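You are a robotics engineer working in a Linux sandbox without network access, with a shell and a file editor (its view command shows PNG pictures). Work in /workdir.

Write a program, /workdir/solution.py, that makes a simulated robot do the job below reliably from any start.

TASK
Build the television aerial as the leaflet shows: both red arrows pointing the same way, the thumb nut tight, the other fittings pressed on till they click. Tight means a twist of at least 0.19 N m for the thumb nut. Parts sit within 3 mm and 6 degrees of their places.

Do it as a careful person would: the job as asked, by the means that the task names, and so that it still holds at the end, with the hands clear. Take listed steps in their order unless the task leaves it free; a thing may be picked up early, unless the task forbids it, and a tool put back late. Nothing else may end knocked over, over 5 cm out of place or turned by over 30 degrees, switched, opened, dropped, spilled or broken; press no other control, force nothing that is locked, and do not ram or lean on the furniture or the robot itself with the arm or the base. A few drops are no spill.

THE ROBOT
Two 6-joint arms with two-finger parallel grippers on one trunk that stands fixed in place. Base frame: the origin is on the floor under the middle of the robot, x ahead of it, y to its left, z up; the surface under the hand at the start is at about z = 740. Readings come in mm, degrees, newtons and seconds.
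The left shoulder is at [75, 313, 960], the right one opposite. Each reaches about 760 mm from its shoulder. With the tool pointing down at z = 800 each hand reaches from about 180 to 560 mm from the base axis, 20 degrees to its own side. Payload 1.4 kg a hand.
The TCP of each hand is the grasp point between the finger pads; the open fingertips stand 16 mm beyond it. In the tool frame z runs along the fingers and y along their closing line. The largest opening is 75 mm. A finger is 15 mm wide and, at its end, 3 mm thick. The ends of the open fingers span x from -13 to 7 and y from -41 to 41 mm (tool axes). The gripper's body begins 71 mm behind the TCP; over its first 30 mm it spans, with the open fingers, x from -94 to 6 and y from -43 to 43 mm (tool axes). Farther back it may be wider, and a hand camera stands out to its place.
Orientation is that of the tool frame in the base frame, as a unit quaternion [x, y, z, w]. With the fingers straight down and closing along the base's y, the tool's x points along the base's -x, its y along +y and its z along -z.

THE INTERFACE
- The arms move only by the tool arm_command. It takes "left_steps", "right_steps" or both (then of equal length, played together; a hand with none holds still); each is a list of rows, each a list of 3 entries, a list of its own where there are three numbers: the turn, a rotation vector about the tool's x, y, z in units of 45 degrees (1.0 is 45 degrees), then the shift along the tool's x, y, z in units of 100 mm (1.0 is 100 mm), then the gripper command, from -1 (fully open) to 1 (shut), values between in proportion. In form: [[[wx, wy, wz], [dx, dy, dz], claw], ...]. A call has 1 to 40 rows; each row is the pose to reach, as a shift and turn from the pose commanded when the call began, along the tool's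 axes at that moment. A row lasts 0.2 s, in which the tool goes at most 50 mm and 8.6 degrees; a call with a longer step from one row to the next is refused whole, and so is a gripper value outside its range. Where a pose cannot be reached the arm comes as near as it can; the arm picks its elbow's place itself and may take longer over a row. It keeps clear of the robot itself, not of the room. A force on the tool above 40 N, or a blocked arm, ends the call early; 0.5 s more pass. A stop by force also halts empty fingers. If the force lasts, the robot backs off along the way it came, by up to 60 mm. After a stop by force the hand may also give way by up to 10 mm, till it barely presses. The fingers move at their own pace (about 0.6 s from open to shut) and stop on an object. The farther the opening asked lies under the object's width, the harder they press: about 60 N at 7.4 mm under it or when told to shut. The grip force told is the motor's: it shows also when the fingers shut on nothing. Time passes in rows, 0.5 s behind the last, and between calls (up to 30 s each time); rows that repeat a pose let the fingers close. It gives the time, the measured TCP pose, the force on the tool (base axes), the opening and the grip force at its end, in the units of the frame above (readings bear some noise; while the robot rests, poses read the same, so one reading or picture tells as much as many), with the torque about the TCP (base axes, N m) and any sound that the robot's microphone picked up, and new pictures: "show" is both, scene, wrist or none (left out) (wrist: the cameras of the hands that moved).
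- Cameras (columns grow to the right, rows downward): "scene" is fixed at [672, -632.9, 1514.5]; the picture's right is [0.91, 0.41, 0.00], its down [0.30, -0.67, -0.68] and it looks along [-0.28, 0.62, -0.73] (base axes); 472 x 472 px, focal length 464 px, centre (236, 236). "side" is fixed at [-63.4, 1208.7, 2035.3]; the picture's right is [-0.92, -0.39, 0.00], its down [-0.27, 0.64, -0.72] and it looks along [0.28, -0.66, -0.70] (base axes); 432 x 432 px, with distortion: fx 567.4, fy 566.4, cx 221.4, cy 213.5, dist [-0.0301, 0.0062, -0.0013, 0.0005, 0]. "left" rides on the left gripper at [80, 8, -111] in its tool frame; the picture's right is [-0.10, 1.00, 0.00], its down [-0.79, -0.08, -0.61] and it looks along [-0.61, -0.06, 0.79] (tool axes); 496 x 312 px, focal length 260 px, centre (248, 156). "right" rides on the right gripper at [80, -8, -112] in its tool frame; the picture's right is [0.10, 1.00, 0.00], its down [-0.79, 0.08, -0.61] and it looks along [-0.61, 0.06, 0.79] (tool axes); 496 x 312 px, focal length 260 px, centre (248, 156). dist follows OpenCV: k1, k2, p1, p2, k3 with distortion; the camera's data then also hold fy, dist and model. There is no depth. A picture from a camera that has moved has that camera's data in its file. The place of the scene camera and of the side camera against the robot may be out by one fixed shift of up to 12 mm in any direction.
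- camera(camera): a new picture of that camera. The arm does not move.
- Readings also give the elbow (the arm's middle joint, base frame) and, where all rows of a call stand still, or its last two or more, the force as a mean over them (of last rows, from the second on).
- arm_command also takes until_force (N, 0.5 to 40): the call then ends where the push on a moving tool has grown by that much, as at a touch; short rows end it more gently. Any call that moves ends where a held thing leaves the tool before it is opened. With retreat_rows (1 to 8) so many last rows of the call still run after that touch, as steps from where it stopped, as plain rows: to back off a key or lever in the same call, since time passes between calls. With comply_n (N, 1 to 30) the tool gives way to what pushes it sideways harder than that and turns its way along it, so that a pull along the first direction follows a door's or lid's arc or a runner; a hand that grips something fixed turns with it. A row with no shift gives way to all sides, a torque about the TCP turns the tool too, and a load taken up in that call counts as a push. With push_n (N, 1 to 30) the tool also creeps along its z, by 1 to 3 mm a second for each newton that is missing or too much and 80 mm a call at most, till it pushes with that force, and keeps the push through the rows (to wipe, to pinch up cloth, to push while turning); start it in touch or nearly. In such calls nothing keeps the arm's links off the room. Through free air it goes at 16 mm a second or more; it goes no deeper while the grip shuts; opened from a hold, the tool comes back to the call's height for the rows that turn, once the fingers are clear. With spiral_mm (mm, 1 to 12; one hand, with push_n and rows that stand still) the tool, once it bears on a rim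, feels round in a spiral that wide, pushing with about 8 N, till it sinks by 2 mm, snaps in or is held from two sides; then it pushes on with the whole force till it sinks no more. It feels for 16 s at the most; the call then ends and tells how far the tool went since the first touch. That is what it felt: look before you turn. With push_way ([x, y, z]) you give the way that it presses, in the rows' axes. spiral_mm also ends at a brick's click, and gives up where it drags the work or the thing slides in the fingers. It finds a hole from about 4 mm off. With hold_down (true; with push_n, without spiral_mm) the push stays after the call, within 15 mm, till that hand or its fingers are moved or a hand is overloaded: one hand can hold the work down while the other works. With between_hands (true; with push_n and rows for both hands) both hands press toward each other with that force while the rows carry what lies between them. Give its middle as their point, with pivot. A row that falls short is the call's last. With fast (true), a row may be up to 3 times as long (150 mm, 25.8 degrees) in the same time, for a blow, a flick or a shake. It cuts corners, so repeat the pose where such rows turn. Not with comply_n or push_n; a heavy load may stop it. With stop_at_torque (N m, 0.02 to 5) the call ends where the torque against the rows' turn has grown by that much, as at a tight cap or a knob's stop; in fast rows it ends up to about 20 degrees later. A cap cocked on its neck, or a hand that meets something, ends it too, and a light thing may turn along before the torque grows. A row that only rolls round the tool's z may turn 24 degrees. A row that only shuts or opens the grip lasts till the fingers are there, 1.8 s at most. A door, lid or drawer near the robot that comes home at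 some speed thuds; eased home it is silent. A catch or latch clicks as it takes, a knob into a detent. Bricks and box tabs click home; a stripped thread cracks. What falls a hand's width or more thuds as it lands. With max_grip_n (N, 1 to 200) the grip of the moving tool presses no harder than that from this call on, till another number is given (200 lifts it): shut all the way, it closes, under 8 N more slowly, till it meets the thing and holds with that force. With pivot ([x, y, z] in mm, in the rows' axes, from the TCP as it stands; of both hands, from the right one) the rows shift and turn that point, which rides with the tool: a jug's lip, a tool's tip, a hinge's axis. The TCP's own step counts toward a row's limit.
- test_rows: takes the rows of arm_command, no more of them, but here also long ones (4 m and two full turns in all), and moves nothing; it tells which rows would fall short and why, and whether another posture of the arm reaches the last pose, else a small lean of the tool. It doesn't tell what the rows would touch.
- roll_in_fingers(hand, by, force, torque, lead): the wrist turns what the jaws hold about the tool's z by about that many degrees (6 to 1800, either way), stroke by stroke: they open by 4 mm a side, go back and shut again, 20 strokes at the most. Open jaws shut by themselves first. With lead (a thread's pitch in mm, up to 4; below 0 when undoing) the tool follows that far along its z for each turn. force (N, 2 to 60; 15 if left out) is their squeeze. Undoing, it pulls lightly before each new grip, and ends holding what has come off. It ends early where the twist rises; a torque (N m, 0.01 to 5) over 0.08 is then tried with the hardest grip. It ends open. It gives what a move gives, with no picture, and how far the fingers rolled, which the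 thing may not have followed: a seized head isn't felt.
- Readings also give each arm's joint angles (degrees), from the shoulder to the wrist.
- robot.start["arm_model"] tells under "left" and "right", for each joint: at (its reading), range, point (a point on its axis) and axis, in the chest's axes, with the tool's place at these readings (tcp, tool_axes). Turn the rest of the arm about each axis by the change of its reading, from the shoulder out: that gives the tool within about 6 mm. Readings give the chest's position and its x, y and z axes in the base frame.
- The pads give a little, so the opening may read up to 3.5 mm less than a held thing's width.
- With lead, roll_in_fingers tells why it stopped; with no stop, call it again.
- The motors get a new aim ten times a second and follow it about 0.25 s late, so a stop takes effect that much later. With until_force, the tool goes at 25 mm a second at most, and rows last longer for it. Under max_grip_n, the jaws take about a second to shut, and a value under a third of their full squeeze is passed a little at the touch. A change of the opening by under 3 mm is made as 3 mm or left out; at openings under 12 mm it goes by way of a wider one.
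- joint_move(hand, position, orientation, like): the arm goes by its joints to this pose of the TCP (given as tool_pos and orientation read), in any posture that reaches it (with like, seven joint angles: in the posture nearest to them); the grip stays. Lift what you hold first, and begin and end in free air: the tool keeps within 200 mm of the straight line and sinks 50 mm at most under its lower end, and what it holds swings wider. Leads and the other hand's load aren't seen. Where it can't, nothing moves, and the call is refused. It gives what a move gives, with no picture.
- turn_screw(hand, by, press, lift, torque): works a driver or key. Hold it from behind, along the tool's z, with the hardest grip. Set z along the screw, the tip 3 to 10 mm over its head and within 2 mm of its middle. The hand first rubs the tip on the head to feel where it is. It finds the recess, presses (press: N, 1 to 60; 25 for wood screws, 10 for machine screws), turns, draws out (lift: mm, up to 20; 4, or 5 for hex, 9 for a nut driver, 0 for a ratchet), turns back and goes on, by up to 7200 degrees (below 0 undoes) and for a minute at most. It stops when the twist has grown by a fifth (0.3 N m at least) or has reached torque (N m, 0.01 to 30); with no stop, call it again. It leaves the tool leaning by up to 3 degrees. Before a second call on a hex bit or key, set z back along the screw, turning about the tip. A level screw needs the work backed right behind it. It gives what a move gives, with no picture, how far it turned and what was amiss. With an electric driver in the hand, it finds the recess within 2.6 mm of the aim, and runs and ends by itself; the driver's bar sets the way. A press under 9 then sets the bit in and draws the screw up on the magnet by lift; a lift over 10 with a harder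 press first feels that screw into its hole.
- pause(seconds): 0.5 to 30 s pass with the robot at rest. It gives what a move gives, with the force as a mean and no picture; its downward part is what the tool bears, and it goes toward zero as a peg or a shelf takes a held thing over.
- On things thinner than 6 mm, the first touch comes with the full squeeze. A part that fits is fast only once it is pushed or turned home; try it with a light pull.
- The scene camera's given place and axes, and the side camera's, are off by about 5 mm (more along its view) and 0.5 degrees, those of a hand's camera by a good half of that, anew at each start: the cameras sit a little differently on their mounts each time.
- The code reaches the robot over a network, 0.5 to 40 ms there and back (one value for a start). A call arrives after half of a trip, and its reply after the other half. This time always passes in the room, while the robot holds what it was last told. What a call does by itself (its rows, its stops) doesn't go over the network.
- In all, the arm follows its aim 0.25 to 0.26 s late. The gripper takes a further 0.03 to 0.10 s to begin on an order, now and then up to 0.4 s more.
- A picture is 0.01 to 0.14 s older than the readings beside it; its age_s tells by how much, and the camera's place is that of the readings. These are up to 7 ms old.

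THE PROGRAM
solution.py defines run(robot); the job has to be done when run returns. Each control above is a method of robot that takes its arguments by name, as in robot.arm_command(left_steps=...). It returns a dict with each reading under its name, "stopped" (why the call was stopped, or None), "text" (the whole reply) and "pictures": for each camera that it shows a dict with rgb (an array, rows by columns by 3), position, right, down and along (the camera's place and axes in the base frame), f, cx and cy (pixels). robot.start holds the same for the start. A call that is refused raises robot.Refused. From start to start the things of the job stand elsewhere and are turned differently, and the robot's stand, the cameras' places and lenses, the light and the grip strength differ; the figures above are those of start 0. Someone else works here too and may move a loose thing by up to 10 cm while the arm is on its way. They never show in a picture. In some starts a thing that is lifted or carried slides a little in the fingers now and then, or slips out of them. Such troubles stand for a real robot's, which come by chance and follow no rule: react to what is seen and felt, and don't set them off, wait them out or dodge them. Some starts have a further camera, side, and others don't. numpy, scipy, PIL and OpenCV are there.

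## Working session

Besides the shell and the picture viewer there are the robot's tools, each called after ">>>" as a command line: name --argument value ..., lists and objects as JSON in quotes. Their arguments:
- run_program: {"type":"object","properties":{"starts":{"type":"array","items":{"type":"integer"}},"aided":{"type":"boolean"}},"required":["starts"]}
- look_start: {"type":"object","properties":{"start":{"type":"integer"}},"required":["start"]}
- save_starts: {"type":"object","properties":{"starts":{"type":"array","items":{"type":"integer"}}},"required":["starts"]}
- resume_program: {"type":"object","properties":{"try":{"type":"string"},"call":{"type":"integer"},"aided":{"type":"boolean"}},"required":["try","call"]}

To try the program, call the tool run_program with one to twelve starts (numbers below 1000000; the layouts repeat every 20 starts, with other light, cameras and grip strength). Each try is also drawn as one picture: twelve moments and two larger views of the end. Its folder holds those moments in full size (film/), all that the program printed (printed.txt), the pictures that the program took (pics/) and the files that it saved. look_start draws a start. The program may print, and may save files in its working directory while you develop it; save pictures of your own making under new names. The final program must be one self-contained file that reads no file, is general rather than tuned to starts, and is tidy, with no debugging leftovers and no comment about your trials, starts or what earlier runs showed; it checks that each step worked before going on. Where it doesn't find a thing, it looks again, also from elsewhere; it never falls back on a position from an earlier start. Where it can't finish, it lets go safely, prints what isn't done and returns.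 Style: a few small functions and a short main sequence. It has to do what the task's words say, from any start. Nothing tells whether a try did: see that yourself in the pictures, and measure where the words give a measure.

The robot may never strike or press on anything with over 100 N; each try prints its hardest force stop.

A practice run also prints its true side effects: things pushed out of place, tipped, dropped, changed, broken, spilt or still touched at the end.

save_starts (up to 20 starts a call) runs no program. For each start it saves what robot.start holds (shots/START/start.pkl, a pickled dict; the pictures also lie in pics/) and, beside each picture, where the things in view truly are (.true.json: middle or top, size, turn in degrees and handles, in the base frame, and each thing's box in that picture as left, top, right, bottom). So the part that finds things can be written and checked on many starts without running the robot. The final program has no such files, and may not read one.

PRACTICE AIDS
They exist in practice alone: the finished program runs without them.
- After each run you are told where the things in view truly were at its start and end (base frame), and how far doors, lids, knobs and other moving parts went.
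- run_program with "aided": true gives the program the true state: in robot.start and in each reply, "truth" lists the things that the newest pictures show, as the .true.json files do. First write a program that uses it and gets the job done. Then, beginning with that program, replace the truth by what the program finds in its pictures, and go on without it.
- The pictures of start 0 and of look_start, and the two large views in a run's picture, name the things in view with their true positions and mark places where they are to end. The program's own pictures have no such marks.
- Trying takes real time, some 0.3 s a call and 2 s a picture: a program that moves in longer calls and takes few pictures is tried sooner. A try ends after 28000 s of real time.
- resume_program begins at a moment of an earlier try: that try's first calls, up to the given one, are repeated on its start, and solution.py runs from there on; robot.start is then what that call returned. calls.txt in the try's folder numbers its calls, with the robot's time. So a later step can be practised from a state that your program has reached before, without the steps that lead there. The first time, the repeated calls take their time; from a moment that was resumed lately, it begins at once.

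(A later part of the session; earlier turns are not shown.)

```bash
cd /workdir && cat src/40_view.py src/50_arm.py
```

```text
# ---------------------------------------------------------------- pictures

def hidden(solids, eye, points, grow):
    """Which points lie behind one of the solids, each grown by a margin."""
    out = np.zeros(len(points), bool)
    for S in solids:
        a, b = S[:, :3] @ eye + S[:, 3] - grow, points @ S[:, :3].T + S[:, 3] - grow
        k = np.flatnonzero(~((a > 0) & (b > 0)).any(1))
        if len(k):
            t = a / (a - b[k] + 1e-12)
            out[k] |= np.where(a > 0, t, 0).max(1) < np.where(b[k] > 0, t, 1).min(1)
    return out


def contrast(change):
    """The strength of a change of colour; hue counts for more than brightness."""
    grey = change.mean(-1)
    return np.sqrt(grey ** 2 + 2 * ((change - grey[..., None]) ** 2).mean(-1))


def chroma(colours):
    light = colours.mean(-1, keepdims=True)
    return (colours - light) / (light + .04), light[..., 0]


def likeness(pixels, colours):
    """How near each pixel comes to one of some colours."""
    (hue, light), best = chroma(pixels), 0
    for colour, darkest, lightest in colours:
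        own = chroma(np.array(colour, 'f4'))[0]
        share = np.clip(hue @ own / (own @ own + 1e-6), .7, 1.35)
        off = norm(hue - share[..., None] * own) / (.025 + .09 * norm(own) + .02 / (light + .01))
        lit = np.clip((light - darkest) / .08 + .5 + (darkest == 0), 0, 1) * np.clip((lightest - light) / .1 + .5, 0, 1)
        best = np.maximum(best, np.exp(-.5 * off ** 2) * lit)
    return best.astype('f4')


class View:
    """One picture of a hand's camera. Poses named C are given in the camera's frame."""

    def __init__(self, picture):
        self.rgb = picture['rgb']
        self.image = cv2.GaussianBlur(self.rgb.astype('f4'), (0, 0), .6)
        self.f, self.centre = picture['f'], np.array([picture['cx'], picture['cy']]) - .5
        self.size = np.array(self.rgb.shape[1::-1])
        self.screens, self.slope_maps = [], None

    def pixels(self, Q):
        return self.centre + self.f * Q[..., :2] / np.maximum(Q[..., 2:], 1)

    def rays(self, uv):
        return np.concatenate([(uv - self.centre) / self.f, np.ones_like(uv[..., :1])], -1)

    def colours(self, uv):
        return cv2.remap(self.image, uv.astype('f4'), None, cv2.INTER_LINEAR, borderMode=cv2.BORDER_REPLICATE)

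    def in_sight(self, shape, C, points, clear=None):
        Q = apply(C, points)
        uv = self.pixels(Q)
        ok = (Q[:, 2] > 20) & (uv > 3).all(1) & (uv < self.size - 4).all(1)
        ok[ok] = ~hidden(shape.solids, inv(C)[:3, 3], points[ok], -.15)
        for other, back, grow, low, high in self.screens:
            k = ok & (uv > low).all(1) & (uv < high).all(1)
            if other is not shape and other is not clear and k.any():
                ok[k] = ~hidden(other.solids, back[:3, 3], apply(back, Q[k]), grow)
        return ok

    def screen(self, shape, C, grow):
        """Notes a shape as one that may hide others."""
        Q = apply(C, shape.boxes.reshape(-1, 3))
        low, high = self.pixels(Q).min(0) - 8, self.pixels(Q).max(0) + 8
        if (low < self.size).all() and (high > 0).all() and Q[:, 2].max() > 0:
            self.screens.append((shape, inv(C), grow, low, high))

    def outline(self, shape, C, pitch=3.0):
        """Points along the visible edges of a shape, the edges' normals in the picture, and their weights."""
        E = shape.edges
        sight = inv(C)[:3, 3] - (E[:, :3] + E[:, 3:6]) / 2
        f1, f2 = (unit(sight) * E[:, 6:9]).sum(1), (unit(sight) * E[:, 9:12]).sum(1)
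        k = np.flatnonzero(np.where(E[:, 12] > 0, np.maximum(f1, f2) > .03, (f1 > 0) != (f2 > 0)))
        length = norm(E[k, 3:6] - E[k, :3]) * self.f / np.maximum(norm(sight[k]), 100)
        ends = np.cumsum(length)
        at = np.arange(pitch / 2, ends[-1] if len(k) else 0, pitch)
        j = np.searchsorted(ends, at)
        rim = np.minimum(1.2 / length[j], .5)
        t, along = np.clip(1 - (ends[j] - at) / length[j], rim, 1 - rim), E[k[j], 3:6] - E[k[j], :3]
        points = E[k[j], :3] + t[:, None] * along
        Q = apply(C, points)
        tangent = self.pixels(Q + unit(along) @ C[:3, :3].T) - self.pixels(Q)
        ok = norm(tangent) * Q[:, 2] / self.f > .25
        ok[ok] = self.in_sight(shape, C, points[ok])
        return points[ok], unit(tangent[ok])[:, ::-1] * [1, -1], E[k[j][ok], 13]

    def edges(self, uv, normals, span):
        """Offsets and weights of the edges in the picture along each normal."""
        o, tangents = np.arange(-span - 1, span + 1.01, .5), normals[:, ::-1] * [1, -1]
        line = sum(self.colours(uv[:, None] + normals[:, None] * o[:, None] + k * tangents[:, None])
                   for k in (-1.2, 0, 1.2)) / 3
        G = contrast(line[:, 2:] - line[:, :-2]) / (1.2 + line[:, 1:-1].mean(-1) / 80)
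        a, b, c = G[:, :-2], G[:, 1:-1], G[:, 2:]
        offsets = o[2:-2] + .25 * np.clip((a - c) / np.minimum(a - 2 * b + c, -1e-6), -1, 1)
        weights = b ** 3 / (b ** 3 + 1.6 ** 3) * (.6 + .4 * b / (b.max(1, keepdims=True) + 1e-6))
        return offsets, weights * ((b > a) & (b >= c))

    def jacobian(self, C, points, normals):
        Q = apply(C, points)
        g = np.c_[normals, -(normals * Q[:, :2]).sum(1) / Q[:, 2]] * self.f / Q[:, 2:] @ C[:3, :3]
        return np.c_[g, np.cross(points, g)]

    def fit(self, shape, C0, prior, spans=(6, 3, 2), start=None):
        """Draws a shape onto the picture's edges. Gives its pose, the information gained,
        the share of its outline that lies on an edge, and the number of points used."""
        C = C0 if start is None else start
        for span in spans:
            points, normals, trust = self.outline(shape, C)
            if len(points) < 8:
                return C0, np.zeros((6, 6)), 0, len(points)
            uv = self.pixels(apply(C, points))
            offsets, weights = self.edges(uv, normals, span + 1)
            for sigma in span * np.array([.5, .35, .25, .25]):
                d = offsets - ((self.pixels(apply(C, points)) - uv) * normals).sum(1)[:, None]
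                w = weights * np.exp(-.5 * (d / sigma) ** 2)
                J = self.jacobian(C, points, normals)
                share = trust ** 2 / (w.sum(1) + .15) / (2 * sigma ** 2)
                H = J.T @ (J * (share * w.sum(1))[:, None])
                C = C @ step(np.linalg.solve(H + prior, J.T @ (share * (w * d).sum(1)) - prior @ gap(C0, C)))
        return C, H, np.average((weights * np.exp(-.5 * (d / .7) ** 2)).max(1), weights=trust ** .5), (trust ** .5).sum()

    def slopes(self):
        """For twelve directions, how clearly an edge runs across that direction at each pixel."""
        if self.slope_maps is None:
            gx, gy = (cv2.Sobel(self.image, cv2.CV_32F, *d) / 4 / (1.2 + self.image.mean(-1, keepdims=True) / 80)
                      for d in ((1, 0), (0, 1)))
            size = np.hypot(contrast(gx), contrast(gy)) + .1
            maps = (contrast(gx * np.float32(np.cos(a)) + gy * np.float32(np.sin(a))) for a in np.arange(12) * np.pi / 12)
            self.slope_maps = np.array([np.pad(cv2.GaussianBlur(255 * G ** 2 / (G ** 2 + 9) * (G / size) ** 6, (0, 0), 1.2),
                                               60, constant_values=25).astype('u1') for G in maps])
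        return self.slope_maps

    def slide(self, shape, C, radius):
        """Slides a shape's outline over the picture by up to `radius` pixels; gives the best score and pose."""
        points, normals, trust = self.outline(shape, C, 4.0)
        trust = np.float32(trust ** .5)
        if len(points) < 8:
            return 0, C
        uv, radius, maps = self.pixels(apply(C, points)), int(min(radius, 59)), self.slopes()
        ways = np.rint(np.arctan2(normals[:, 1], normals[:, 0]) / np.pi * 12).astype(int) % 12
        score = sum(t * maps[k, v - radius:v + radius + 1, u - radius:u + radius + 1]
                    for t, k, (u, v) in zip(trust, ways, np.rint(uv).astype(int) + 60)) / trust.sum() / 255
        best = np.array(np.unravel_index(score.argmax(), score.shape))[::-1] - radius
        return score.max(), aligning(self.rays(uv.mean(0)), self.rays(uv.mean(0) + best)) @ C

    def marked(self, shape, C, inner, outer, normal):
        """Log odds that the picture has a mark at some points of a face, and not beside them."""
        sight = inv(C)[:3, 3] - inner.mean(0)
        if unit(sight) @ normal < .3 or self.in_sight(shape, C, np.r_[inner, outer]).mean() < .8:
            return 0
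        slack = np.linspace(-1.2, 1.2, 7)[:, None, None] * (Z - normal[2] * normal)
        a, b, c = (np.median(self.colours(self.pixels(apply(C, points + slack))), 1) for points in (inner, outer[::2], outer[1::2]))
        strength = (np.minimum(contrast(a - b), contrast(a - c)) * (((a - b) * (a - c)).sum(1) > 0) / (b.mean(-1) + 15)).max()
        return np.clip(np.log(strength / (.05 if normal[2] else .015) + 1e-6), -1, 1) * min(1, 200 / norm(sight)) ** 2

    def white(self):
        """The colour of the table, as the brightest grey that fills much of the picture."""
        colours = self.image[:self.size[1] // 2].reshape(-1, 3)
        colours = colours[np.ptp(colours, axis=1) < .25 * colours.max(1)]
        order = np.argsort(colours.sum(1))
        return np.median(colours[order[int(.7 * len(order)):int(.95 * len(order))]], 0)

    def corners(self):
        """How much each pixel has edges of two directions about it."""
        maps = np.array([cv2.GaussianBlur(M / np.float32(255), (0, 0), 4) for M in self.slopes()[:, 60:-60, 60:-60]])
        return np.sqrt((maps[:6] * maps[6:]).max(0))

    def uncovered(self):
        """The pixels in which nothing known stands before the table."""
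        rays = self.rays(np.stack(np.meshgrid(*(np.arange(1.5, n, 4) for n in self.size)), -1))
        drop = np.minimum(rays @ self.camera[2, :3], -.05)
        Q = rays * ((BOARD + 1 - self.camera[2, 3]) / drop)[..., None]
        mask = self.in_sight(Shape(), np.eye(4), Q.reshape(-1, 3)).reshape(drop.shape).astype('f4')
        return cv2.erode(cv2.resize(mask, tuple(self.size), interpolation=cv2.INTER_NEAREST), np.ones((3, 3)))


# ---------------------------------------------------------------- arms

FRICTION = np.array([.1, .15, .15, .12, .12, .15])
STIFFNESS = np.radians([80, 80, 80, 10, 10, 10])
SAG = np.array([0, .23, .1, .75, 1., 0])


def nominal_mount(hand):
    s = SIDE[hand]
    along = unit(np.array([-.6084, -.0599 * s, .7914]))
    right = unit(np.cross([-.7875, -.0775 * s, -.6113], along))
    return frame(np.c_[right, np.cross(along, right), along], (80.2, 7.9 * s, -111.5))


class Arm:
    """One arm. Each true joint angle is the read one plus four errors: play, a fixed offset, a sag
    under the hand's weight and a drift over its range. The arm's base may be shifted too."""

    def __init__(self, robot, hand, state):
        self.robot, self.hand, self.state = robot, hand, state
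        self.errors = np.array([0 * SAG, 0 * SAG, SAG, 0 * SAG])
        self.origin, self.mount = np.zeros(3), nominal_mount(hand)
        self.lag, self.way, self.travel = np.zeros(6), np.zeros(6), 0.0
        self.read, self.load, self.claw, self.clicked = None, None, -1.0, False
        self.view = self.white = self.held = None
        self.take(robot.start)
        self.command, self.target = forward(hand, self.read), self.q

    def take(self, reply):
        x = np.array(reply[self.hand + '_orientation'], float)
        pose = shift(reply[self.hand + '_tool_pos']) @ turn(unit(x[:3]), 2 * np.degrees(np.arctan2(norm(x[:3]), x[3])))
        q = inverse(self.hand, pose)
        if self.read is not None:
            self.travel += np.abs(q - self.read).max()
        self.read, self.reply, self.width = q, reply, reply[self.hand + '_width']
        self.force, self.torque = np.array(reply[self.hand + '_ft_force']), np.array(reply[self.hand + '_torque'])
        self.clicked |= any(line.startswith('heard') and ('snap' in line or 'click' in line) for line in reply['text'].splitlines())
        return reply

    def give(self, q, force, point=(0, 0, 0), torque=(0, 0, 0)):
        """How far the joints' aims must lead for the tool to press with a force at a point of its frame."""
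        F = self.frames(q)
        moments = np.cross(apply(F[6], point) - F[:6, :3, 3], force) / 1000 + torque
        return (F[range(6), :3, JOINT_AXES] * moments).sum(1) / STIFFNESS

    def rebase(self):
        """Works out the commanded pose from the motors' load, after a call that chose its own end."""
        self.stay(4)
        lead = self.give(self.q, -self.force, torque=-self.torque)
        self.command, self.target, self.lag = forward(self.hand, self.read + lead), self.q, np.zeros(6)

    def causes(self, q):
        """What each of the four errors is multiplied by in a posture."""
        F = np.array(chain(self.hand, q))
        arms, axes = apply(F[5], 90 * Z) - F[:6, :3, 3], F[range(6), :3, JOINT_AXES]
        levers = (axes[:, 1] * arms[:, 0] - axes[:, 0] * arms[:, 1] - [0, 350, 300, 0, 0, 0]) / 100
        return np.array([np.ones(6), np.ones(6), levers, (q - [0, 15, 100, 50, 0, 0]) / 60])

    def error(self, q):
        return (self.errors * self.causes(q)).sum(0)

    def frames(self, q):
        return shift(self.origin) @ np.array(chain(self.hand, q))

    def solve(self, G):
        return inverse(self.hand, shift(-self.origin) @ G)

    def leeway(self, q):
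        """Degrees left before a joint's limit."""
        read = q - self.errors[1]
        return np.minimum(read - LOW, HIGH - read).min(-1)

    def tool_at(self, read):
        return self.frames(read + self.error(read))[6]

    @property
    def q(self):
        return self.read + self.error(self.read)

    @property
    def tool(self):
        return self.tool_at(self.read)

    def call(self, rows, show=None, **options):
        if show:
            options['show'] = 'wrist'
        reply = self.take(self.robot.arm_command(**{self.hand + '_steps': rows}, **options))
        if self.load and self.width < self.held - 4:
            part, self.load = self.load, None
            self.rebase()
            raise Astray(part, 'has slipped out of the fingers')
        return reply

    def stay(self, rows=1, **options):
        return self.call([[[0, 0, 0], [0, 0, 0], self.claw]] * rows, **options)

    def send(self, aims, **options):
        """Commands tool poses, one a row, or more where a step is too long. False if the arm fell short."""
        poses = [self.command]
        for aim in aims:
            last = poses[-1]
            n = int(max(np.divide(apart(last, aim), (48, 8.3)))) + 1
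            poses += [between(last, aim, (k + 1) / n) for k in range(n)]
        for k in range(1, len(poses), 40):
            steps = [gap(self.command, pose) for pose in poses[k:k + 40]]
            self.command = poses[k:k + 40][-1]
            reply = self.call([[(np.degrees(g[3:]) / 45).tolist(), (g[:3] / 100).tolist(), self.claw] for g in steps],
                              **(options if k + 40 >= len(poses) else {}))
            if reply['stopped'] or 'out of reach' in reply['text']:
                self.rebase()
                return False
        return True

    def follow(self, targets, free=True, push=(0, 0, 0), point=(0, 0, 0), **options):
        """Runs through true joint angles, allowing for friction. In free air the arm's lag is measured anew."""
        aims, last, error = [], self.target, self.error(self.read)
        for q in targets:
            self.way, last = np.where(np.abs(q - last) > .04, np.sign(q - last), self.way), q
            error = self.error(q - error)
            aim = q - error + self.lag + FRICTION * self.way + self.give(q, push, point)
            aims.append(forward(self.hand, np.clip(aim, LOW, HIGH)))
        self.target = last
        if not self.send(aims, **options):
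            return False
        if free:
            miss = last - self.q
            self.lag = self.lag + np.clip(.6 * miss, -.6, .6)
            return np.abs(miss).max() < 2.5
        return True

    def glide(self, *legs, **options):
        """Moves the tool through straight legs, each a number of rows and the pose that it ends in."""
        poses = [self.frames(self.target)[6]]
        for rows, goal in legs:
            poses += [between(poses[-1], goal, (k + 1) / rows) for k in range(rows)]
        return self.follow(self.solve(np.array(poses[1:])), **options)

    def line(self, goal, pace=12.0, **options):
        """Moves the tool straight to a pose, by at most `pace` mm a row."""
        distance, angle = apart(self.frames(self.target)[6], goal)
        if not (distance < 80 and angle < 45):
            raise Trouble('the %s hand is far from where it should be' % self.hand)
        return self.glide((int(max(distance / pace, angle / min(6, pace / 2))) + 1, goal), (1, goal), **options)

    def bear(self, force, point=(0, 0, 0), torque=(0, 0, 0), rows=3, **options):
        """Stays where it is and presses with a force at a point; with no force it comes to rest."""
        self.target = self.q
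        aim = forward(self.hand, self.read + self.lag + self.give(self.q, force, point, torque))
        return self.send([between(self.command, aim, min(1, (k + 1) / rows)) for k in range(rows + 1)], **options)

    def relax(self, **options):
        return self.bear((0, 0, 0), **options)

    def sweep(self, path, **options):
        """Moves through postures by the joints, easing into each."""
        targets = []
        for a, b in zip(path, path[1:]):
            stations = [forward(self.hand, q) for q in np.linspace(a, b, 7)]
            distance, angle = np.max([apart(A, B) for A, B in zip(stations, stations[1:])], 0) * 6
            n = int(max(distance / 36, angle / 7)) + 1
            targets += [a + (b - a) * t for t in np.r_[np.arange(1, n) / n, 1 - .35 / n, 1]]
        return self.follow(targets + targets[-1:], **options)

    def set_opening(self, width):
        self.claw = float(np.clip(1 - width / 37.5, -1, 1))

    def open(self, width, **options):
        self.set_opening(width)
        return self.stay(**options)
```

```bash
cd /workdir && cat src/60_world.py src/70_moves.py
```

```text
# ---------------------------------------------------------------- where things are

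PLAY = .13
BEAM = Shape().box(400, 880, 780, 852, x=-47, see=0)
TRUNK = as_boxes(np.array([cuboid((-100, -448, 775), (162, 448, 859)), cuboid((-100, -85, 850), (110, 85, 1500))]))
BENCH = Shape().box(1000, 2400, TABLE - 50, TABLE, x=600, see=0)


class World:
    """A Kalman filter over the arms' joint errors, the cameras' mounts and the poses of the parts."""

    def __init__(self, robot):
        self.robot, self.parts, self.area, self.fence = robot, make_kit(), None, np.zeros((0, 8, 3))
        self.arms = [Arm(robot, hand, 33 * k) for k, hand in enumerate(SIDE)]
        for k, part in enumerate(self.parts.values()):
            part.state = 66 + 6 * k
        self.P = np.zeros((66 + 6 * len(self.parts),) * 2)
        for arm in self.arms:
            k = slice(arm.state, arm.state + 33)
            self.P[k, k] = np.diag(np.r_[[PLAY] * 6, 1, 1, 1, 3, 3, 3.5, .4 * SAG + .02, [.25] * 6, [15] * 3,
                                         3, 3, 4, np.radians([.3] * 3)] ** 2)
            usual = inverse(arm.hand, pointing((350, 250 * SIDE[arm.hand], 820)))
            self.correct(self.swing(arm, usual, arm.frames(usual)[6])[:3], np.eye(3) / 5 ** 2, np.zeros(3))

    def reset(self, k, covariance):
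        self.P[k:k + 6] = self.P[:, k:k + 6] = 0
        self.P[k:k + 6, k:k + 6] = covariance

    def loosen(self, part, covariance):
        self.P[part.state:part.state + 6, part.state:part.state + 6] += covariance

    def jostle(self, slid, turned):
        """After a touch the foot may have slid and turned, and the boom may have swung in its play."""
        self.loosen(self.parts['foot'], spread(slid, slid, 0, 0, 0, turned))
        if self.parts['boom'].fitted:
            self.loosen(self.parts['boom'], spread(.2, .2, .05, .2, .2, .6 if self.parts['nut'].fitted else 1.5))

    def put(self, part, pose, covariance, holder=None):
        part.pose, part.holder = pose, holder
        self.reset(part.state, covariance)

    def known(self):
        return [part for part in self.parts.values()
                if all(link.pose is not None for link in part.lineage() if isinstance(link, Part))]

    def where(self, thing):
        if isinstance(thing, Arm):
            return thing.tool
        return self.where(thing.holder) @ thing.pose if thing.holder else thing.pose

    def middle(self, part):
        return apply(self.where(part), part.middle)

    def forget(self, part):
        """Strikes a part off the map. The hands still keep out of the room that it may have been moved to."""
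        if part.pose is not None:
            corners = self.boxes(self.group(part)).reshape(-1, 3)
            part.last = self.middle(part)
            part.shadow = None if part.holder else cuboid(corners.min(0) - (90, 90, 0), corners.max(0) + (90, 90, 0))
        part.pose = part.holder = None

    def group(self, root):
        """The parts that move with a part or an arm."""
        return [part for part in self.known() if root in part.lineage()]

    def ground(self, points):
        """The height of what a thing would lie on: the table, a board or the foot."""
        z = np.full(np.shape(points)[:-1], TABLE)
        for part in self.known():
            if part.seat is None and not part.holder:
                inside = (np.abs(apply(inv(part.pose), points))[..., :2] < part.body.max(0)[:2]).all(-1)
                z = np.where(inside, TABLE + part.body[:, 2].max(), z)
        return z

    def boxes(self, parts, back=np.eye(4)):
        return np.concatenate([np.zeros((0, 8, 3))] + [apply(back @ self.where(part), part.shape.boxes) for part in parts])

    def swing(self, arm, read, pose):
        """How a pose that rides on a hand changes with the state."""
        J, back = np.zeros((6, len(self.P))), inv(pose)
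        joints = np.transpose([adjoint(back @ F)[:, 3 + a] for F, a in zip(arm.frames(read + arm.error(read)), JOINT_AXES)])
        J[:, arm.state:arm.state + 24] = np.radians(np.tile(joints, 4)) * arm.causes(read).ravel()
        J[:3, arm.state + 24:arm.state + 27] = back[:3, :3]
        return J

    def sensitivity(self, view, part):
        """How a part's pose, as a camera saw it, changes with the state."""
        pose, k = self.where(part), view.arm.state
        J = -self.swing(view.arm, view.read, pose)
        J[:, k + 27:k + 33] = -adjoint(inv(pose) @ view.camera)
        for link in part.lineage():
            if isinstance(link, Arm):
                J += self.swing(link, link.read, pose)
            else:
                J[:, link.state:link.state + 6] = adjoint(inv(pose) @ self.where(link))
        return J

    def correct(self, J, H, g):
        """Takes in a measurement given by its information H and its pull g."""
        K = self.P @ J.T @ np.linalg.inv(np.eye(len(H)) + H @ J @ self.P @ J.T)
        self.P -= K @ H @ J @ self.P
        self.P = (self.P + self.P.T) / 2
        d = K @ g
        for arm in self.arms:
            errors, origin, mount = np.split(d[arm.state:arm.state + 33], [24, 27])
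            arm.errors, arm.origin = arm.errors + errors.reshape(4, 6), arm.origin + origin
            arm.mount = arm.mount @ step(mount)
        for part in self.known():
            part.pose = part.pose @ step(d[part.state:part.state + 6])

    def touch(self, part, excess):
        """Takes in that a held part stands lower over its base than thought, by `excess`."""
        pose, J = self.where(part), np.zeros((6, len(self.P)))
        for sign, start in ((1, part), (-1, part.base)):
            for link in start.lineage():
                if isinstance(link, Arm):
                    J += self.swing(link, link.read, pose)
                else:
                    J[:, link.state:link.state + 6] = sign * adjoint(inv(pose) @ self.where(link))
        self.correct(J[2:3], np.eye(1) / .5 ** 2, np.array([-np.clip(excess, -2.5, 2.5) / .5 ** 2]))

    def age(self, arm):
        """An arm's play changes as it travels."""
        keep, k = np.exp(-arm.travel / 40), slice(arm.state, arm.state + 6)
        arm.errors[0], arm.travel = arm.errors[0] * keep, 0.0
        self.P[k] *= keep
        self.P[:, k] *= keep
        self.P[k, k] += np.eye(6) * PLAY ** 2 * (1 - keep ** 2)

    def obstacles(self, arm, without=(), now=False):
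        """What an arm has to keep clear of, with the other arm at rest or where it is now."""
        bodies = [BENCH.boxes, BEAM.boxes, self.fence]
        bodies += [[part.shadow] for part in self.parts.values() if part.sought and part.pose is None and part.shadow is not None]
        for other in self.arms:
            if other is not arm:
                hand = np.array([cuboid(B.min(0), B.max(0)) for B in self.hand(other)])
                bodies.append(self.bodies(other, other.q if now else rest(other.hand), hand))
        loose = [part for part in self.known() if part not in without and part.holder not in self.arms]
        return as_boxes(np.concatenate(bodies + [self.boxes(loose)]))

    def bodies(self, arm, q, hand=None):
        frames = arm.frames(q)
        hand = self.hand(arm) if hand is None else hand
        return np.r_[apply(frames[6], hand), [apply(frames[3], WRIST), apply(frames[2], FOREARM)]]

    def room(self, arm, q, hand, boxes):
        """The least gap between an arm in a posture and the things round it, the robot itself included."""
        F = chain(arm.hand, q - arm.error(q))
        own = as_boxes(np.array([apply(F[0], POST), apply(F[1], UPPER_ARM)]))
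        own = [np.concatenate(pair) for pair in zip(own, TRUNK)]
        return min(separation(self.bodies(arm, q, hand), boxes), 3 * separation(apply(F[6], hand[:10]), own) + 6)

    def hand(self, arm):
        return np.r_[hand_bodies(arm.width), self.boxes(self.group(arm), inv(arm.tool))]

    # ------------------------------------------------------------ seeing

    def picture(self, arm):
        pictures = arm.reply.pop('pictures', None) or {}
        if arm.hand not in pictures:
            pictures = self.robot.camera(camera=arm.hand)['pictures']
        view = View(pictures[arm.hand])
        view.arm, view.read, view.hand = arm, arm.read, hand_shape(arm.width)
        for each in self.arms:
            self.age(each)
        arm.view = view
        return self.refresh(view)

    def recall(self, view):
        """Goes back to an earlier picture, when the arm's play was another."""
        if view is not view.arm.view:
            view.arm.view, view.arm.travel = view, np.inf
            self.age(view.arm)
        return self.refresh(view)

    def snapshot(self):
        return (self.P.copy(), [(arm.errors.copy(), arm.origin, arm.mount, arm.view) for arm in self.arms],
                [(part.pose, part.holder) for part in self.parts.values()])

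    def go_back(self, snapshot):
        self.P = snapshot[0].copy()
        for arm, (errors, *others) in zip(self.arms, snapshot[1]):
            arm.errors, arm.origin, arm.mount, arm.view = errors.copy(), *others
        for part, (pose, holder) in zip(self.parts.values(), snapshot[2]):
            part.pose, part.holder = pose, holder

    def refresh(self, view):
        """Works out anew where the camera is and what stands in its way."""
        arm = view.arm
        view.camera = arm.tool_at(view.read) @ arm.mount
        view.screens, back = [], inv(view.camera)
        view.screen(view.hand, inv(arm.mount), 1.2)
        view.screen(BEAM, back, 4)
        for part in self.known():
            view.screen(part.shape, back @ self.where(part), .5 if part.seat is not None else -1.5)
        return view

    def measure(self, view, shape, C0, J, slack=1.0):
        """Fits a shape that is expected at C0. Gives the fit's quality, its size and its correction."""
        S = J @ self.P @ J.T * slack ** 2 + spread(.15, .15, .15, .1, .1, .1)
        points, normals, _ = view.outline(shape, C0)
        if len(points) < 12:
            return 0, 0, None
        G = view.jacobian(C0, points, normals)
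        doubt, start = np.sqrt(((G @ S) * G).sum(1).mean()), C0
        if doubt > 2:
            axis, rolls = unit(apply(C0, points).mean(0)), np.arange(-8, 9, 2) if doubt > 6 else [0]
            start = max((view.slide(shape, turn(axis, roll) @ C0, 3 * doubt) for roll in rolls), key=lambda s: s[0])[1]
        prior = np.linalg.inv(S * 2)
        C, H, quality, n = view.fit(shape, C0, prior, (7, 4, 3, 2) if doubt > 2 else (4, 2.5, 2), start)
        sight = points.mean(0) - inv(C)[:3, 3]
        width = view.pixels(apply(C, points)).std(0).mean()
        blur = spread(.15, .15, .2 + .3 * norm(sight) / width, .15, .15, .15, about=shift(points.mean(0)) @ aligning(Z, unit(sight)))
        floor = np.linalg.inv(np.eye(6) + H @ blur)
        return quality, n, (J, floor @ H, floor @ (H + prior) @ gap(C0, C))

    def track(self, view, part, least=.5, slack=1.0):
        """Corrects the state by what a picture shows of a part. Gives the share of its outline
        that was found, and the number of points looked for."""
        self.recall(view)
        quality, n, correction = self.measure(view, part.shape, inv(view.camera) @ self.where(part),
                                              self.sensitivity(view, part), slack)
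        if n < 12:
            return 0, 0
        if quality > least:
            self.correct(*correction)
            self.refresh(view)
        return quality, n

    def right_way_round(self, view, part):
        """Log odds from a picture that a part lies as it is thought to, and not with its ends swapped."""
        C = inv(self.refresh(view).camera) @ self.where(part)
        return sum(view.marked(part.shape, C, *cue) - view.marked(part.shape, part.flipped(C), *cue) for cue in part.cues)

    def find_mount(self, view):
        """The fingers in the picture tell how the camera sits on the hand."""
        arm, J = view.arm, np.zeros((6, len(self.P)))
        J[:, arm.state + 27:arm.state + 33] = -adjoint(arm.mount)
        prior = np.linalg.inv(J @ self.P @ J.T * 2 + spread(.2, .2, .2, .1, .1, .1))
        screens, view.screens = view.screens, []
        C, H, quality, n = view.fit(view.hand, inv(arm.mount), prior, (12, 8, 5, 3, 2))
        if quality > .4:
            floor = np.linalg.inv(np.eye(6) + H @ spread(.3, .3, .3, .15, .15, .15))
            self.correct(J, floor @ H, floor @ (H + prior) @ gap(inv(arm.mount), C))
        self.refresh(view)
        return quality


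# ---------------------------------------------------------------- getting about

def lifted(arm, q, z):
    """A posture with the tool raised to a height, and drawn in as far as that needs."""
    G = arm.frames(q)[6]
    G[2, 3] = max(G[2, 3], z)
    inward = unit((shoulder(arm.hand) - G[:3, 3]) * [1, 1, 0])
    Q = arm.solve(np.array([shift(inward * d) @ G for d in range(0, 200, 10)]))
    return np.clip(Q[np.argmax((Q[:, 2] > 40) & (Q[:, 3] < 88))], LOW + 5 + arm.errors[1], HIGH - 5 + arm.errors[1])


def rest(hand):
    return inverse(hand, pointing((270, 420 * SIDE[hand], 1000), 25 * SIDE[hand], 10))


def route(world, arm, goal):
    """Postures that lead to the goal posture with room to spare."""
    boxes, hand, start = world.obstacles(arm, now=True), world.hand(arm), arm.q
    ends = [world.room(arm, q, hand, boxes) for q in (start, goal)]

    def margin(path, enough):
        steps = [np.linspace(a, b, int(norm((b - a) * [8, 8, 6, 4, 3, 3]) / 14) + 2)[1:] for a, b in zip(path, path[1:])]
        postures, worst = np.concatenate(steps), FAR
        for k in np.random.default_rng(0).permutation(len(postures)):
            need = min(24, ends[0] - 1 + 1.5 * k, ends[1] - 1 + 1.5 * (len(postures) - 1 - k))
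            room = world.room(arm, postures[k], hand, boxes)
            worst = min(worst, room - need, 100 * (room - min(*ends, 6) + 1.5))
            if worst < enough:
                break
        return worst

    heights = [forward(arm.hand, q)[2, 3] for q in (start, goal)]
    paths = [[start, goal]]
    for z in sorted([min(heights) + 30, *(max(heights) + np.array([0, 35, 70, 110, 160, 220]))]):
        up, down = lifted(arm, start, z), lifted(arm, goal, z)
        paths += [[start, up, goal], [start, down, goal], [start, up, down, goal]]
    paths += [[start, path[1], rest(arm.hand), path[2], goal] for path in paths[3::3]]
    best, chosen = -25, None
    for path in paths:
        value = margin(path, best)
        if value > best:
            best, chosen = value, path
        if best >= 0:
            break
    if chosen is None:
        raise Trouble('no free way for the %s arm' % arm.hand)
    return [q for k, q in enumerate(chosen) if k == 0 or np.abs(q - chosen[k - 1]).max() > .3 or k == len(chosen) - 1]


def go(world, arm, q, **options):
    """Takes an arm through free air to a posture."""
    for _ in range(3):
        if arm.sweep(route(world, arm, q), **options):
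            return
        arm.rebase()
        if norm(arm.force) > 10:
            break
    raise Trouble('the %s arm was stopped on its way' % arm.hand)


def travel(world, arm, goal, **options):
    """Takes an arm to a posture or a tool pose, with the other arm out of the way."""
    for other in world.arms:
        if other is not arm and np.abs(other.q - rest(other.hand)).max() > 12:
            go(world, other, rest(other.hand))
    go(world, arm, arm.solve(goal) if goal.ndim == 2 else goal, **options)


def effort(arm, Q):
    return norm((Q - arm.q) * [1, 1, .7, .5, .5, .4])


def viewpoint(world, arm, point, distance, unlike, facing, room):
    """A posture whose camera has a clear view of a point: from another direction than those
    in `unlike`, and as much along the line `facing` as may be. Gives its price too."""
    sight = unit(np.array([-.33, 0, .94]))
    poses = np.array([pointing((0, 0, 0), yaw, pitch) for yaw in range(-180, 180, 15) for pitch in (-20, -5, 10, 25, 40)])
    spans = np.repeat([1, 1.2, 1.5, 2], len(poses))
    poses = np.tile(poses, (4, 1, 1))
    ways = poses[:, :3, :3] @ sight
    poses[:, :3, 3] = point - ways * distance * spans[:, None] - poses[:, :3, :3] @ arm.mount[:3, 3]
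    Q = arm.solve(poses)
    cost = effort(arm, Q) + 200 * spans + 40 * np.abs(ways[:, 2] + .88) - 300 * np.minimum(np.abs(ways @ facing), .6)
    for other in unlike:
        cost += 200 * np.exp(-(norm(ways - other) / .45) ** 2)
    boxes, hand = world.obstacles(arm), world.hand(arm)
    tall = [(BEAM, np.eye(4))] + [(p.shape, inv(world.where(p))) for p in world.known()
                                  if arm not in p.lineage() and norm(world.where(p)[:2, 3] - point[:2]) > 20]
    for k in np.argsort(cost):
        eye = apply(poses[k], arm.mount[:3, 3])
        if arm.leeway(Q[k]) > 7 and world.room(arm, Q[k], hand, boxes) > room and not any(
                hidden(S.solids, apply(M, eye), apply(M, [point - 30 * ways[k]]), 10)[0] for S, M in tall):
            return cost[k] + norm(point - shoulder(arm.hand)) / 2, arm, Q[k], ways[k]
    return np.inf, arm, None, None


def look_at(world, point, distance, unlike, arms=None, facing=0 * Z, room=20):
    """Takes a picture of a point, if it can be seen; its direction is added to the list `unlike`."""
    _, arm, q, way = min((viewpoint(world, arm, point, distance, unlike, facing, room) for arm in arms or world.arms),
                         key=lambda option: option[0])
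    if q is None:
        return None
    travel(world, arm, q, show=True)
    unlike.append(way)
    return picture(world, arm)


def picture(world, arm):
    """The newest picture of a hand's camera, tied to the big things in it."""
    view = world.picture(arm)
    for part in world.known():
        if part.seat is None:
            world.track(view, part, .58)
    return view
```

```bash
cd /workdir && cat src/80_plan.py src/82_hands.py
```

```text
# ---------------------------------------------------------------- planning a move

BACK_OFF = 45
LEG = 60
TIPS, REST_OF_HAND = [0, 3], [1, 2, 4, 5, 6, 7, 8, 9]


def strain(arm, G, pressing=False):
    """A price for tool poses that are slanted or near the joints' limits, or in which the wrist is too soft to press."""
    Q = arm.solve(G)
    spare, slant = arm.leeway(Q), np.degrees(np.arccos(np.clip(-G[..., 2, 2], -1, 1)))
    price = np.maximum(0, 22 - spare) * 1.5 + np.maximum(0, 60 - Q[..., 2]) / 2 + slant ** 2 / 150
    if pressing:
        azimuth, pitch = np.radians([Q[..., 0], Q[..., 1:4].sum(-1)])
        lever = norm(G[..., :2, :3] @ TCP[:3, 3] + 74 * np.stack([np.cos(azimuth), np.sin(azimuth)], -1) * np.sin(pitch)[..., None])
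        price += np.minimum(np.maximum(0, lever - 70) ** 2 / 60, 3 * LEG)
    return np.where(spare < 6, np.inf, price)


def fitting(world, arm, G, width, boxes, rise):
    """The price of the hand's want of room in a pose, and the opening that suits there."""
    Q = arm.solve(np.array([G, G @ shift(0, 0, -BACK_OFF), shift(0, 0, rise) @ G]))
    if arm.leeway(Q).min() < 4:
        return np.inf, None
    options = [(np.inf, None)]
    for spare in (16, 11, 7):
        hand = hand_bodies(width, spare)
        tips = separation(apply(G, hand[TIPS]), boxes)
        sides = min(separation(apply(G @ shift(0, 0, -4), hand[TIPS]), boxes), tips + 4)
        room = min(world.room(arm, q, hand[REST_OF_HAND], boxes) for q in Q)
        if tips > -1.5 and sides > .5 and room > 2.5:
            options.append((5 * max(0, 4 - sides) + 2 * max(0, 14 - room) + 1.5 * (16 - spare), width + spare))
        if options[-1][0] < 7 or room < -4 or tips < -5:
            break
    return min(options, key=lambda option: option[0])


class Floor:
    """A map of how far each place of the table is from the things on it and from its bounds."""

    def __init__(self, world, boxes, margin=(0, 0)):
        self.low = world.area[0] - 40
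        self.points = grid(self.low, world.area[1] + 120)
        inside = (self.points[..., :2] > world.area[0]) & (self.points[..., :2] < world.area[1] + margin)
        free = inside.all(-1).astype('u1')
        for box in boxes:
            cv2.fillConvexPoly(free, cv2.convexHull(np.rint((box[:, 1::-1] - self.low[::-1]) / CELL).astype('i4')), 0)
        self.map = cv2.distanceTransform(free, cv2.DIST_L2, 5) * CELL - CELL / 2

    def room(self, points):
        k = np.clip(np.rint((points[..., :2] - self.low) / CELL).astype(int), 0, np.subtract(self.map.shape, 1))
        return self.map[k[..., 0], k[..., 1]]


def free_spots(world, part):
    """Places, well apart, where the table or a board is flat and free."""
    boxes = world.boxes([other for other in world.known() if other is not part])
    low = boxes[:, :, 2].max(1) < BOARD + 6
    floor = Floor(world, boxes[~low])
    floor.points[..., 2] = world.ground(floor.points)
    size = min(norm((part.body - part.middle)[0, :2]), 25) + 12
    rough = cv2.morphologyEx(floor.points[..., 2], cv2.MORPH_GRADIENT, np.ones((2 * int(size / CELL) + 1,) * 2)) > 1
    rough |= Floor(world, boxes[low & (boxes[:, :, 2].min(1) > TABLE + 4)]).map < size
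    reach = np.min([np.abs(norm(floor.points[..., :2] - shoulder(hand)[:2]) - 330) for hand in SIDE], 0)
    score = np.minimum(floor.map, 70) - reach / 6 - norm(floor.points - world.middle(part)) / 20
    score[rough | (floor.map < size)] = -np.inf
    for _ in range(16):
        spot = floor.points[np.unravel_index(score.argmax(), score.shape)]
        if score.max() > -np.inf:
            yield spot
        score[norm(floor.points - spot) < 55] = -np.inf


def waystations(world, part):
    """Poses in which a part may be set down to be taken anew."""
    rests = part.rests if abs(world.where(part)[2, 2]) < .9 or world.where(part)[2, 2] < 0 else part.rests[:1]
    return [shift(spot) @ turn(Z, yaw) @ rest for spot in free_spots(world, part) for rest in rests
            for yaw in range(0, 360 // len(part.turns) if abs(rest[2, 2]) > .9 else 360, 30)]


class Leg:
    """One move of a part: the arm, its grip, the openings at both ends and the pose that the part is left in."""

    def __init__(self, taking, arm, grip, width, openings, target, settled):
        self.taking, self.arm, self.grip, self.width, self.openings = taking, arm, grip, width, openings
        self.target, self.settled = target, settled


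class Planner:
    """Finds the cheapest moves that take a part from the first of some poses to the second by way of the
    others, or aside to any of these. Prices are kept for taking and leaving, by pose, arm, turn of the part and grip.
    They hold the arm's strain at first; the room for the hand is added where it matters."""

    def __init__(self, world, part, poses, aside=False):
        self.world, self.part = world, part
        self.goals = np.arange(len(poses)) > 1 if aside else np.arange(len(poses)) == 1
        self.boxes = [world.obstacles(arm, [part]) for arm in world.arms]
        own = as_boxes(part.shape.boxes)
        self.ways = [way for way in part.ways if separation(apply(way[0], hand_bodies(way[1], 7)[REST_OF_HAND]), own) > 1]
        self.grips = np.array([way[0] for way in self.ways])
        tips = np.array([0, part.tip, -part.tip] if part.tip else [0])
        self.options = np.array([M @ shift(part.middle) @ turn(Y, tip) @ shift(-part.middle) for tip in tips for M in part.turns])
        self.poses = np.array(poses)[:, None] @ self.options
        lowest = (self.poses[:, :, 2, :3] @ part.body.T).min(-1) + self.poses[:, :, 2, 3]
        self.poses[2:, len(part.turns):, 2, 3] += (lowest[:, :1] - lowest)[2:, len(part.turns):]
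        G = self.poses[:, :, None] @ self.grips
        clear = (G[..., 2, :3] @ hand_bodies(30)[[2, 6, 9], :].reshape(-1, 3).T).min(-1) + G[..., 2, 3] > TABLE + 3
        prices = np.full((len(poses), len(world.arms)) + G.shape[1:3], np.inf)
        for k, arm in enumerate(world.arms):
            prices[:, k][clear] = strain(arm, G[clear])
            prices[1, k] = strain(arm, G[1], part.force > 0)
        if part.name == 'nut':
            prices[1] += 500 / ((prices[1] < np.inf).sum(1, keepdims=True) + 1e-3)
        tipped = np.repeat(tips != 0, len(part.turns))[:, None]
        self.prices = np.array([np.where(tipped, np.inf, prices), prices + 15 * tipped])
        self.prices[1, 0] = self.prices[0, 1] = np.inf
        self.prices[1, 1, :, len(part.turns):] = np.inf
        self.openings, self.free = {}, {0, 1}
        for _, _, arm, _, way in part.failures:
            self.prices[0, :, arm, :, way] += 25
        if part.holder in world.arms:
            self.prices[0, 0] = np.inf
            self.prices[part.leg.taking], self.openings[part.leg.taking] = 0, None

    def cheapest(self):
        """The cheapest moves by the prices as they stand, as indices of their takings and leavings."""
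        take, leave = self.prices.min(3)
        take = take + [way[2] + LEG for way in self.ways]
        onward = [np.where(self.goals, 0, np.inf)]
        for _ in range(4):
            held = (leave + onward[-1][:, None, None]).min(0)
            onward.append(np.minimum(onward[0], (take + held).min((1, 2))))
        pose, steps = 0, []
        while not self.goals[pose] and onward[-1][pose] < np.inf:
            onward.pop()
            ends = leave + onward[-1][:, None, None]
            arm, way = np.unravel_index((take[pose] + ends.min(0)).argmin(), take[pose].shape)
            for side, pose in enumerate((pose, ends[:, arm, way].argmin())):
                steps.append((side, pose, arm, self.prices[side, pose, arm, :, way].argmin(), way))
        return steps

    def check(self, step):
        side, pose, arm, option, way = step
        if pose not in self.free:
            self.free.add(pose)
            if separation(apply(shift(1.5 * Z) @ self.poses[pose, 0], self.part.shape.boxes), self.boxes[arm]) < 1:
                self.prices[:, pose] = np.inf
                return
        price, self.openings[step] = fitting(self.world, self.world.arms[arm], self.poses[pose, option] @ self.grips[way],
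                                             self.ways[way][1], self.boxes[arm], 20 + self.part.depth * (pose < 2))
        self.prices[step] += price

    def solve(self):
        """The first of the cheapest moves and the price of them all."""
        for _ in range(2500):
            steps = self.cheapest()
            if not steps:
                break
            open_steps = [step for step in steps if step not in self.openings]
            if open_steps:
                self.check(min(open_steps, key=lambda step: step[1]))
                continue
            (_, _, arm, turned, way), (_, pose, _, option, _) = steps[:2]
            back = inv(self.options[turned])
            return (Leg(steps[0], self.world.arms[arm], self.options[turned] @ self.grips[way], self.ways[way][1],
                        [self.openings[step] for step in steps[:2]], self.poses[pose, option] @ back,
                        None if pose == 1 else self.poses[pose, option % len(self.part.turns)] @ back),
                    sum(self.prices[step] + (self.ways[step[4]][2] + LEG) / 2 for step in steps))
        return None, np.inf


def plan(world, part):
    """The next move of a part on the way to its seat, if there is one, and the price of the whole way."""
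    ends = [world.where(part), world.where(part.base) @ part.seat]
    leg, price = Planner(world, part, ends).solve()
    if price > 2 * LEG + 20 and part.holder is not part.base:
        return min((leg, price), Planner(world, part, ends + waystations(world, part)).solve(), key=lambda plan: plan[1])
    return leg, price


# ---------------------------------------------------------------- taking and placing

def shows(world, view, part):
    """Takes in what a picture shows of a part; None if it is out of sight. Few edges show on a dark part."""
    quality, n = world.track(view, part, .45 * part.plain)
    return bool(quality > .45 * part.plain or world.track(view, part, .55 * part.plain, 3)[0] > .55 * part.plain) if n else None


def see(world, arm, *parts):
    """Takes in the hand's newest picture, which has to show some parts where they are thought to be."""
    view = picture(world, arm)
    for part in parts:
        if shows(world, view, part) is False:
            raise Astray(part)
    return view


def grasp(world, arm, part, grip, width, opening):
    """Comes down on a part under the camera's eye and shuts the fingers on it."""
    planned = world.where(part)
    arm.set_opening(opening)
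    travel(world, arm, planned @ grip @ shift(0, 0, -BACK_OFF), show=True)
    view = see(world, arm, *part.lineage()[::-1])
    if apart(planned, world.where(part))[0] > 15 or not part.holder and world.right_way_round(view, part) < -1.2:
        raise Astray(part)
    arm.line(world.where(part) @ grip @ shift(0, 0, -16), show=True)
    see(world, arm, *part.lineage()[::-1])
    arm.line(world.where(part) @ grip @ shift(0, 0, -10), 4)
    arm.line(world.where(part) @ grip, 3, free=False)
    arm.open(0)
    if not -4.5 < arm.width - width < 2.5:
        arm.open(opening)
        arm.line(arm.tool @ shift(0, 0, -BACK_OFF), free=False)
        raise Trouble('the fingers have missed the %s' % part.name)


def take_hold(world, arm, part, grip):
    """Books a part as held, centred between the fingers and square to them."""
    pose = inv(arm.tool) @ world.where(part)
    seen = apply(pose @ grip, PAD)
    pose = shift(seen * [1, 0, 1]) @ aligning(pose[:3, :3] @ unit(grip[:3, 1] * (np.abs(grip[:3, 1]) > .15)), Y) @ shift(-seen) @ pose
    world.put(part, pose, spread(1, .3, 1, 1, 2.5, 1, about=inv(pose) @ shift(PAD)), arm)
    arm.load, arm.held = part, arm.width


def see_load(world, arm, *others):
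    """Takes in a picture of the held part, which may have slid down in the fingers, and of other parts."""
    part = arm.load
    view, pad = see(world, arm, *others), inv(part.pose) @ shift(PAD)
    down = pad @ aligning(Z, unit(-arm.tool[2, :3] * [1, 0, 1]))
    world.loosen(part, spread(.15, .05, .15, .1, .3, .1, about=pad))
    before, results = world.snapshot(), []
    for favour, slid, swung in ((.24, 0, 0), (.16, 5, 0), (0, 5, 12), (0, 5, -12), (0, 5, 28), (0, 5, -28)):
        world.loosen(part, spread(slid / 5, 0, slid, slid / 5, slid * (2 if swung or part.body[:, 0].max() > 50 else .6), slid / 5, about=down))
        part.pose = part.pose @ pad @ turn(Y, swung) @ inv(pad)
        results.append((favour + world.track(view, part, .4 * part.plain)[0] / part.plain, world.snapshot()))
        world.go_back(before)
        if len(results) > 1 and max(result[0] for result in results) > .86:
            break
    world.go_back(max(results, key=lambda result: result[0])[1])


def pick_up(world, part, leg, lift=True):
    arm = leg.arm
    grasp(world, arm, part, leg.grip, leg.width, leg.openings[0])
    take_hold(world, arm, part, leg.grip)
    if lift:
        arm.line(shift(0, 0, 10) @ arm.tool, 4, free=False)
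        arm.line(shift(0, 0, 12 + part.depth) @ arm.tool, 10, show=True)
        see_load(world, arm)


def let_go(world, arm, opening, pose, covariance, holder=None):
    """Opens the fingers and draws the hand back."""
    part, arm.load = arm.load, None
    world.put(part, pose, covariance, holder)
    arm.open(opening)
    arm.line(arm.tool @ shift(0, 0, -BACK_OFF), 8, free=False, show=True)


def check_room(world, part, pose):
    """Makes sure that the hand, as it now holds a part, can bring it to a pose."""
    arm = part.holder
    q, hand = arm.solve(pose @ inv(part.pose)), hand_bodies(arm.width)[REST_OF_HAND]
    if arm.leeway(q) < 0 or world.room(arm, q, hand, world.obstacles(arm)) < -1.5:
        raise Trouble('the %s has shifted too far in the fingers' % part.name)


def set_down(world, part, leg):
    """Leaves the held part on the table or a board."""
    arm = leg.arm
    travel(world, arm, shift(0, 0, 25) @ leg.target @ inv(part.pose), show=True)
    see_load(world, arm)
    arm.line(shift(0, 0, 6) @ leg.target @ inv(part.pose), 6)
    arm.line(shift(0, 0, -1.5) @ leg.target @ inv(part.pose), 2, free=False)
    arm.bear(-1.5 * Z, PAD)
    let_go(world, arm, leg.openings[1], leg.settled, spread(2, 2, 1, 1, 1, 3))


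def height(world, part):
    """How far a part stands over its seat."""
    return (inv(world.where(part.base) @ part.seat) @ world.where(part))[2, 3]


def carry_to(world, part, goal, pace, **options):
    """Moves a held part straight to a pose that is given in the frame of its base."""
    return part.holder.line(world.where(part.base) @ goal @ inv(part.pose), pace, **options)


def miss(world, part, goal):
    return gap(world.where(part.base) @ goal, world.where(part))


def settle(world, part, goal):
    """Brings a held part to a pose in free air, by the arm's readings."""
    for _ in range(4):
        part.holder.target = part.holder.q
        carry_to(world, part, goal, 2)
        if norm(miss(world, part, goal)[:2]) < .6:
            break
    if norm(miss(world, part, goal)[:3]) > 7:
        raise Trouble('something is in the way of the %s' % part.name)


def hover(world, part, goal):
    """Brings a held part to a pose in free air, guided by pictures of it and its base."""
    for _ in range(3):
        carry_to(world, part, goal @ shift(2 * Z), 6, show=True)
        see_load(world, part.holder, *part.base.lineage()[::-1])
        if norm(miss(world, part, goal @ shift(2 * Z)) * [1, 1, 1, 70, 70, 70]) < 4:
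            break
    settle(world, part, goal)


def arrive(world, part, seat):
    """Carries the held part to over its seat. The boom would hide the mast, so it comes from the side."""
    arm, over = part.holder, part.depth + 3 + 14 * (part.name == 'boom')
    aside = -22 * SIDE[arm.hand] * np.sign((seat @ inv(part.pose))[1, 1]) * (part.name == 'boom')
    check_room(world, part, world.where(part.base) @ seat)
    stations = arm.solve(np.array([world.where(part.base) @ seat @ shift(0, k * aside, over + up) @ inv(part.pose)
                                   for up in (19, 6) for k in (1, -1.35)]))
    travel(world, arm, stations[np.minimum(arm.leeway(stations), 5).argmax()], show=True)
    see_load(world, arm, *part.base.lineage()[::-1])
    if aside:
        hover(world, part, seat @ shift(0, 0, over))
    hover(world, part, seat @ shift(0, 0, part.depth + 3))
    check_room(world, part, world.where(part.base) @ seat)


def wipe(world, part, rim, way):
    """Tilts the held part so that an edge dips in, draws it along till that edge catches, and rights it."""
    tilt = turn(np.cross(Z, way), -6 if part.name in ('mast', 'lid') else 6)
    settle(world, part, rim @ shift(1.8 * way + 2.5 * Z) @ tilt)
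    legs = ((5, 1.8, -4, tilt), (12, -6, -4, tilt), (6, -4, -5, np.eye(4)), (5, 0, -6.5, np.eye(4)))
    part.holder.glide(*[(rows, world.where(part.base) @ rim @ shift(along * way + up * Z) @ M @ inv(part.pose))
                        for rows, along, up, M in legs], free=False)


def enter(world, part, seat, most):
    """Lowers the held part onto its seat and presses it home. Where it lands on the rim,
    that tells its true height, and it is wiped over the rim from one side after another."""
    arm, rim = part.holder, seat @ shift(0, 0, part.depth)
    arm.clicked = False
    carry_to(world, part, rim @ shift(-6 * Z), 1.2, free=False)
    for k in range(9):
        if height(world, part) < max(part.depth - 2, 4.4):
            carry_to(world, part, seat @ shift(-2.5 * Z), 2, free=False)
            if press_home(part, most) or height(world, part) < min(2 + part.depth / 4, part.depth - 3):
                return
        if height(world, part) > part.depth + 7:
            break
        if k < 3 and abs(height(world, part) - part.depth) < 3:
            world.touch(part, height(world, part) - part.depth)
        world.jostle(.2, .2)
        arm.line(shift((part.depth + 4 - height(world, part)) * Z) @ arm.tool, 3, free=False)
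        way, aside = apply(turn(Z, 45 + 90 * k + 45 * (k // 4)), [X, 1.5 * (k // 4) * Y])
        if k % 2:
            hover(world, part, rim @ shift(3 * Z))
        wipe(world, part, rim @ shift(aside), way)
    raise Trouble("the %s doesn't go in" % part.name)


def press_home(part, most):
    """Presses harder and harder till the part clicks; a part without a catch is pressed lightly."""
    arm = part.holder
    for force in (8, 11, 13, 15, 17, 19, 22, 26) if part.force else (3, 5):
        if arm.clicked or force > most or not arm.bear(-force * Z, part.pose[:3, 3]):
            break
    arm.relax()
    return arm.clicked


def holds_fast(part):
    """Whether a held part stays where it is under a light pull."""
    arm, level = part.holder, part.holder.tool[2, 3]
    arm.bear(4.5 * Z, part.pose[:3, 3])
    fast = arm.tool[2, 3] < level + 3
    arm.relax()
    return fast


def confirm(world, part):
    """Whether a part is seen where it is thought to be, from the hand's present place or from another."""
    arm, ways = part.leg.arm, []
    view = picture(world, arm)
    while view is not None:
        if [shows(world, view, link) for link in part.lineage()[::-1]][-1]:
            return True
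        view = look_at(world, world.middle(part), 170, ways, [arm]) if len(ways) < 2 else None
    return False


def fit_on(world, part, leg, seated):
    """Puts the held part on its seat, lets go and looks whether it sits."""
    arm = leg.arm
    seat = inv(world.where(part.base)) @ leg.target
    home = seated and part.force and (press_home(part, part.force) or holds_fast(part))
    if not home:
        arrive(world, part, seat)
        enter(world, part, seat, part.force if seated else 19)
        home = arm.clicked or not part.force
    world.jostle(.5, .3)
    let_go(world, arm, leg.openings[1], part.seat @ shift(0, 0, 0 if home else 2), spread(.4, .4, 1.5, .7, .7, 1), part.base)
    home = home or arm.clicked
    if not confirm(world, part):
        raise Astray(part)
    if not home or height(world, part) > 2.5:
        raise Trouble("the %s isn't home" % part.name)
```

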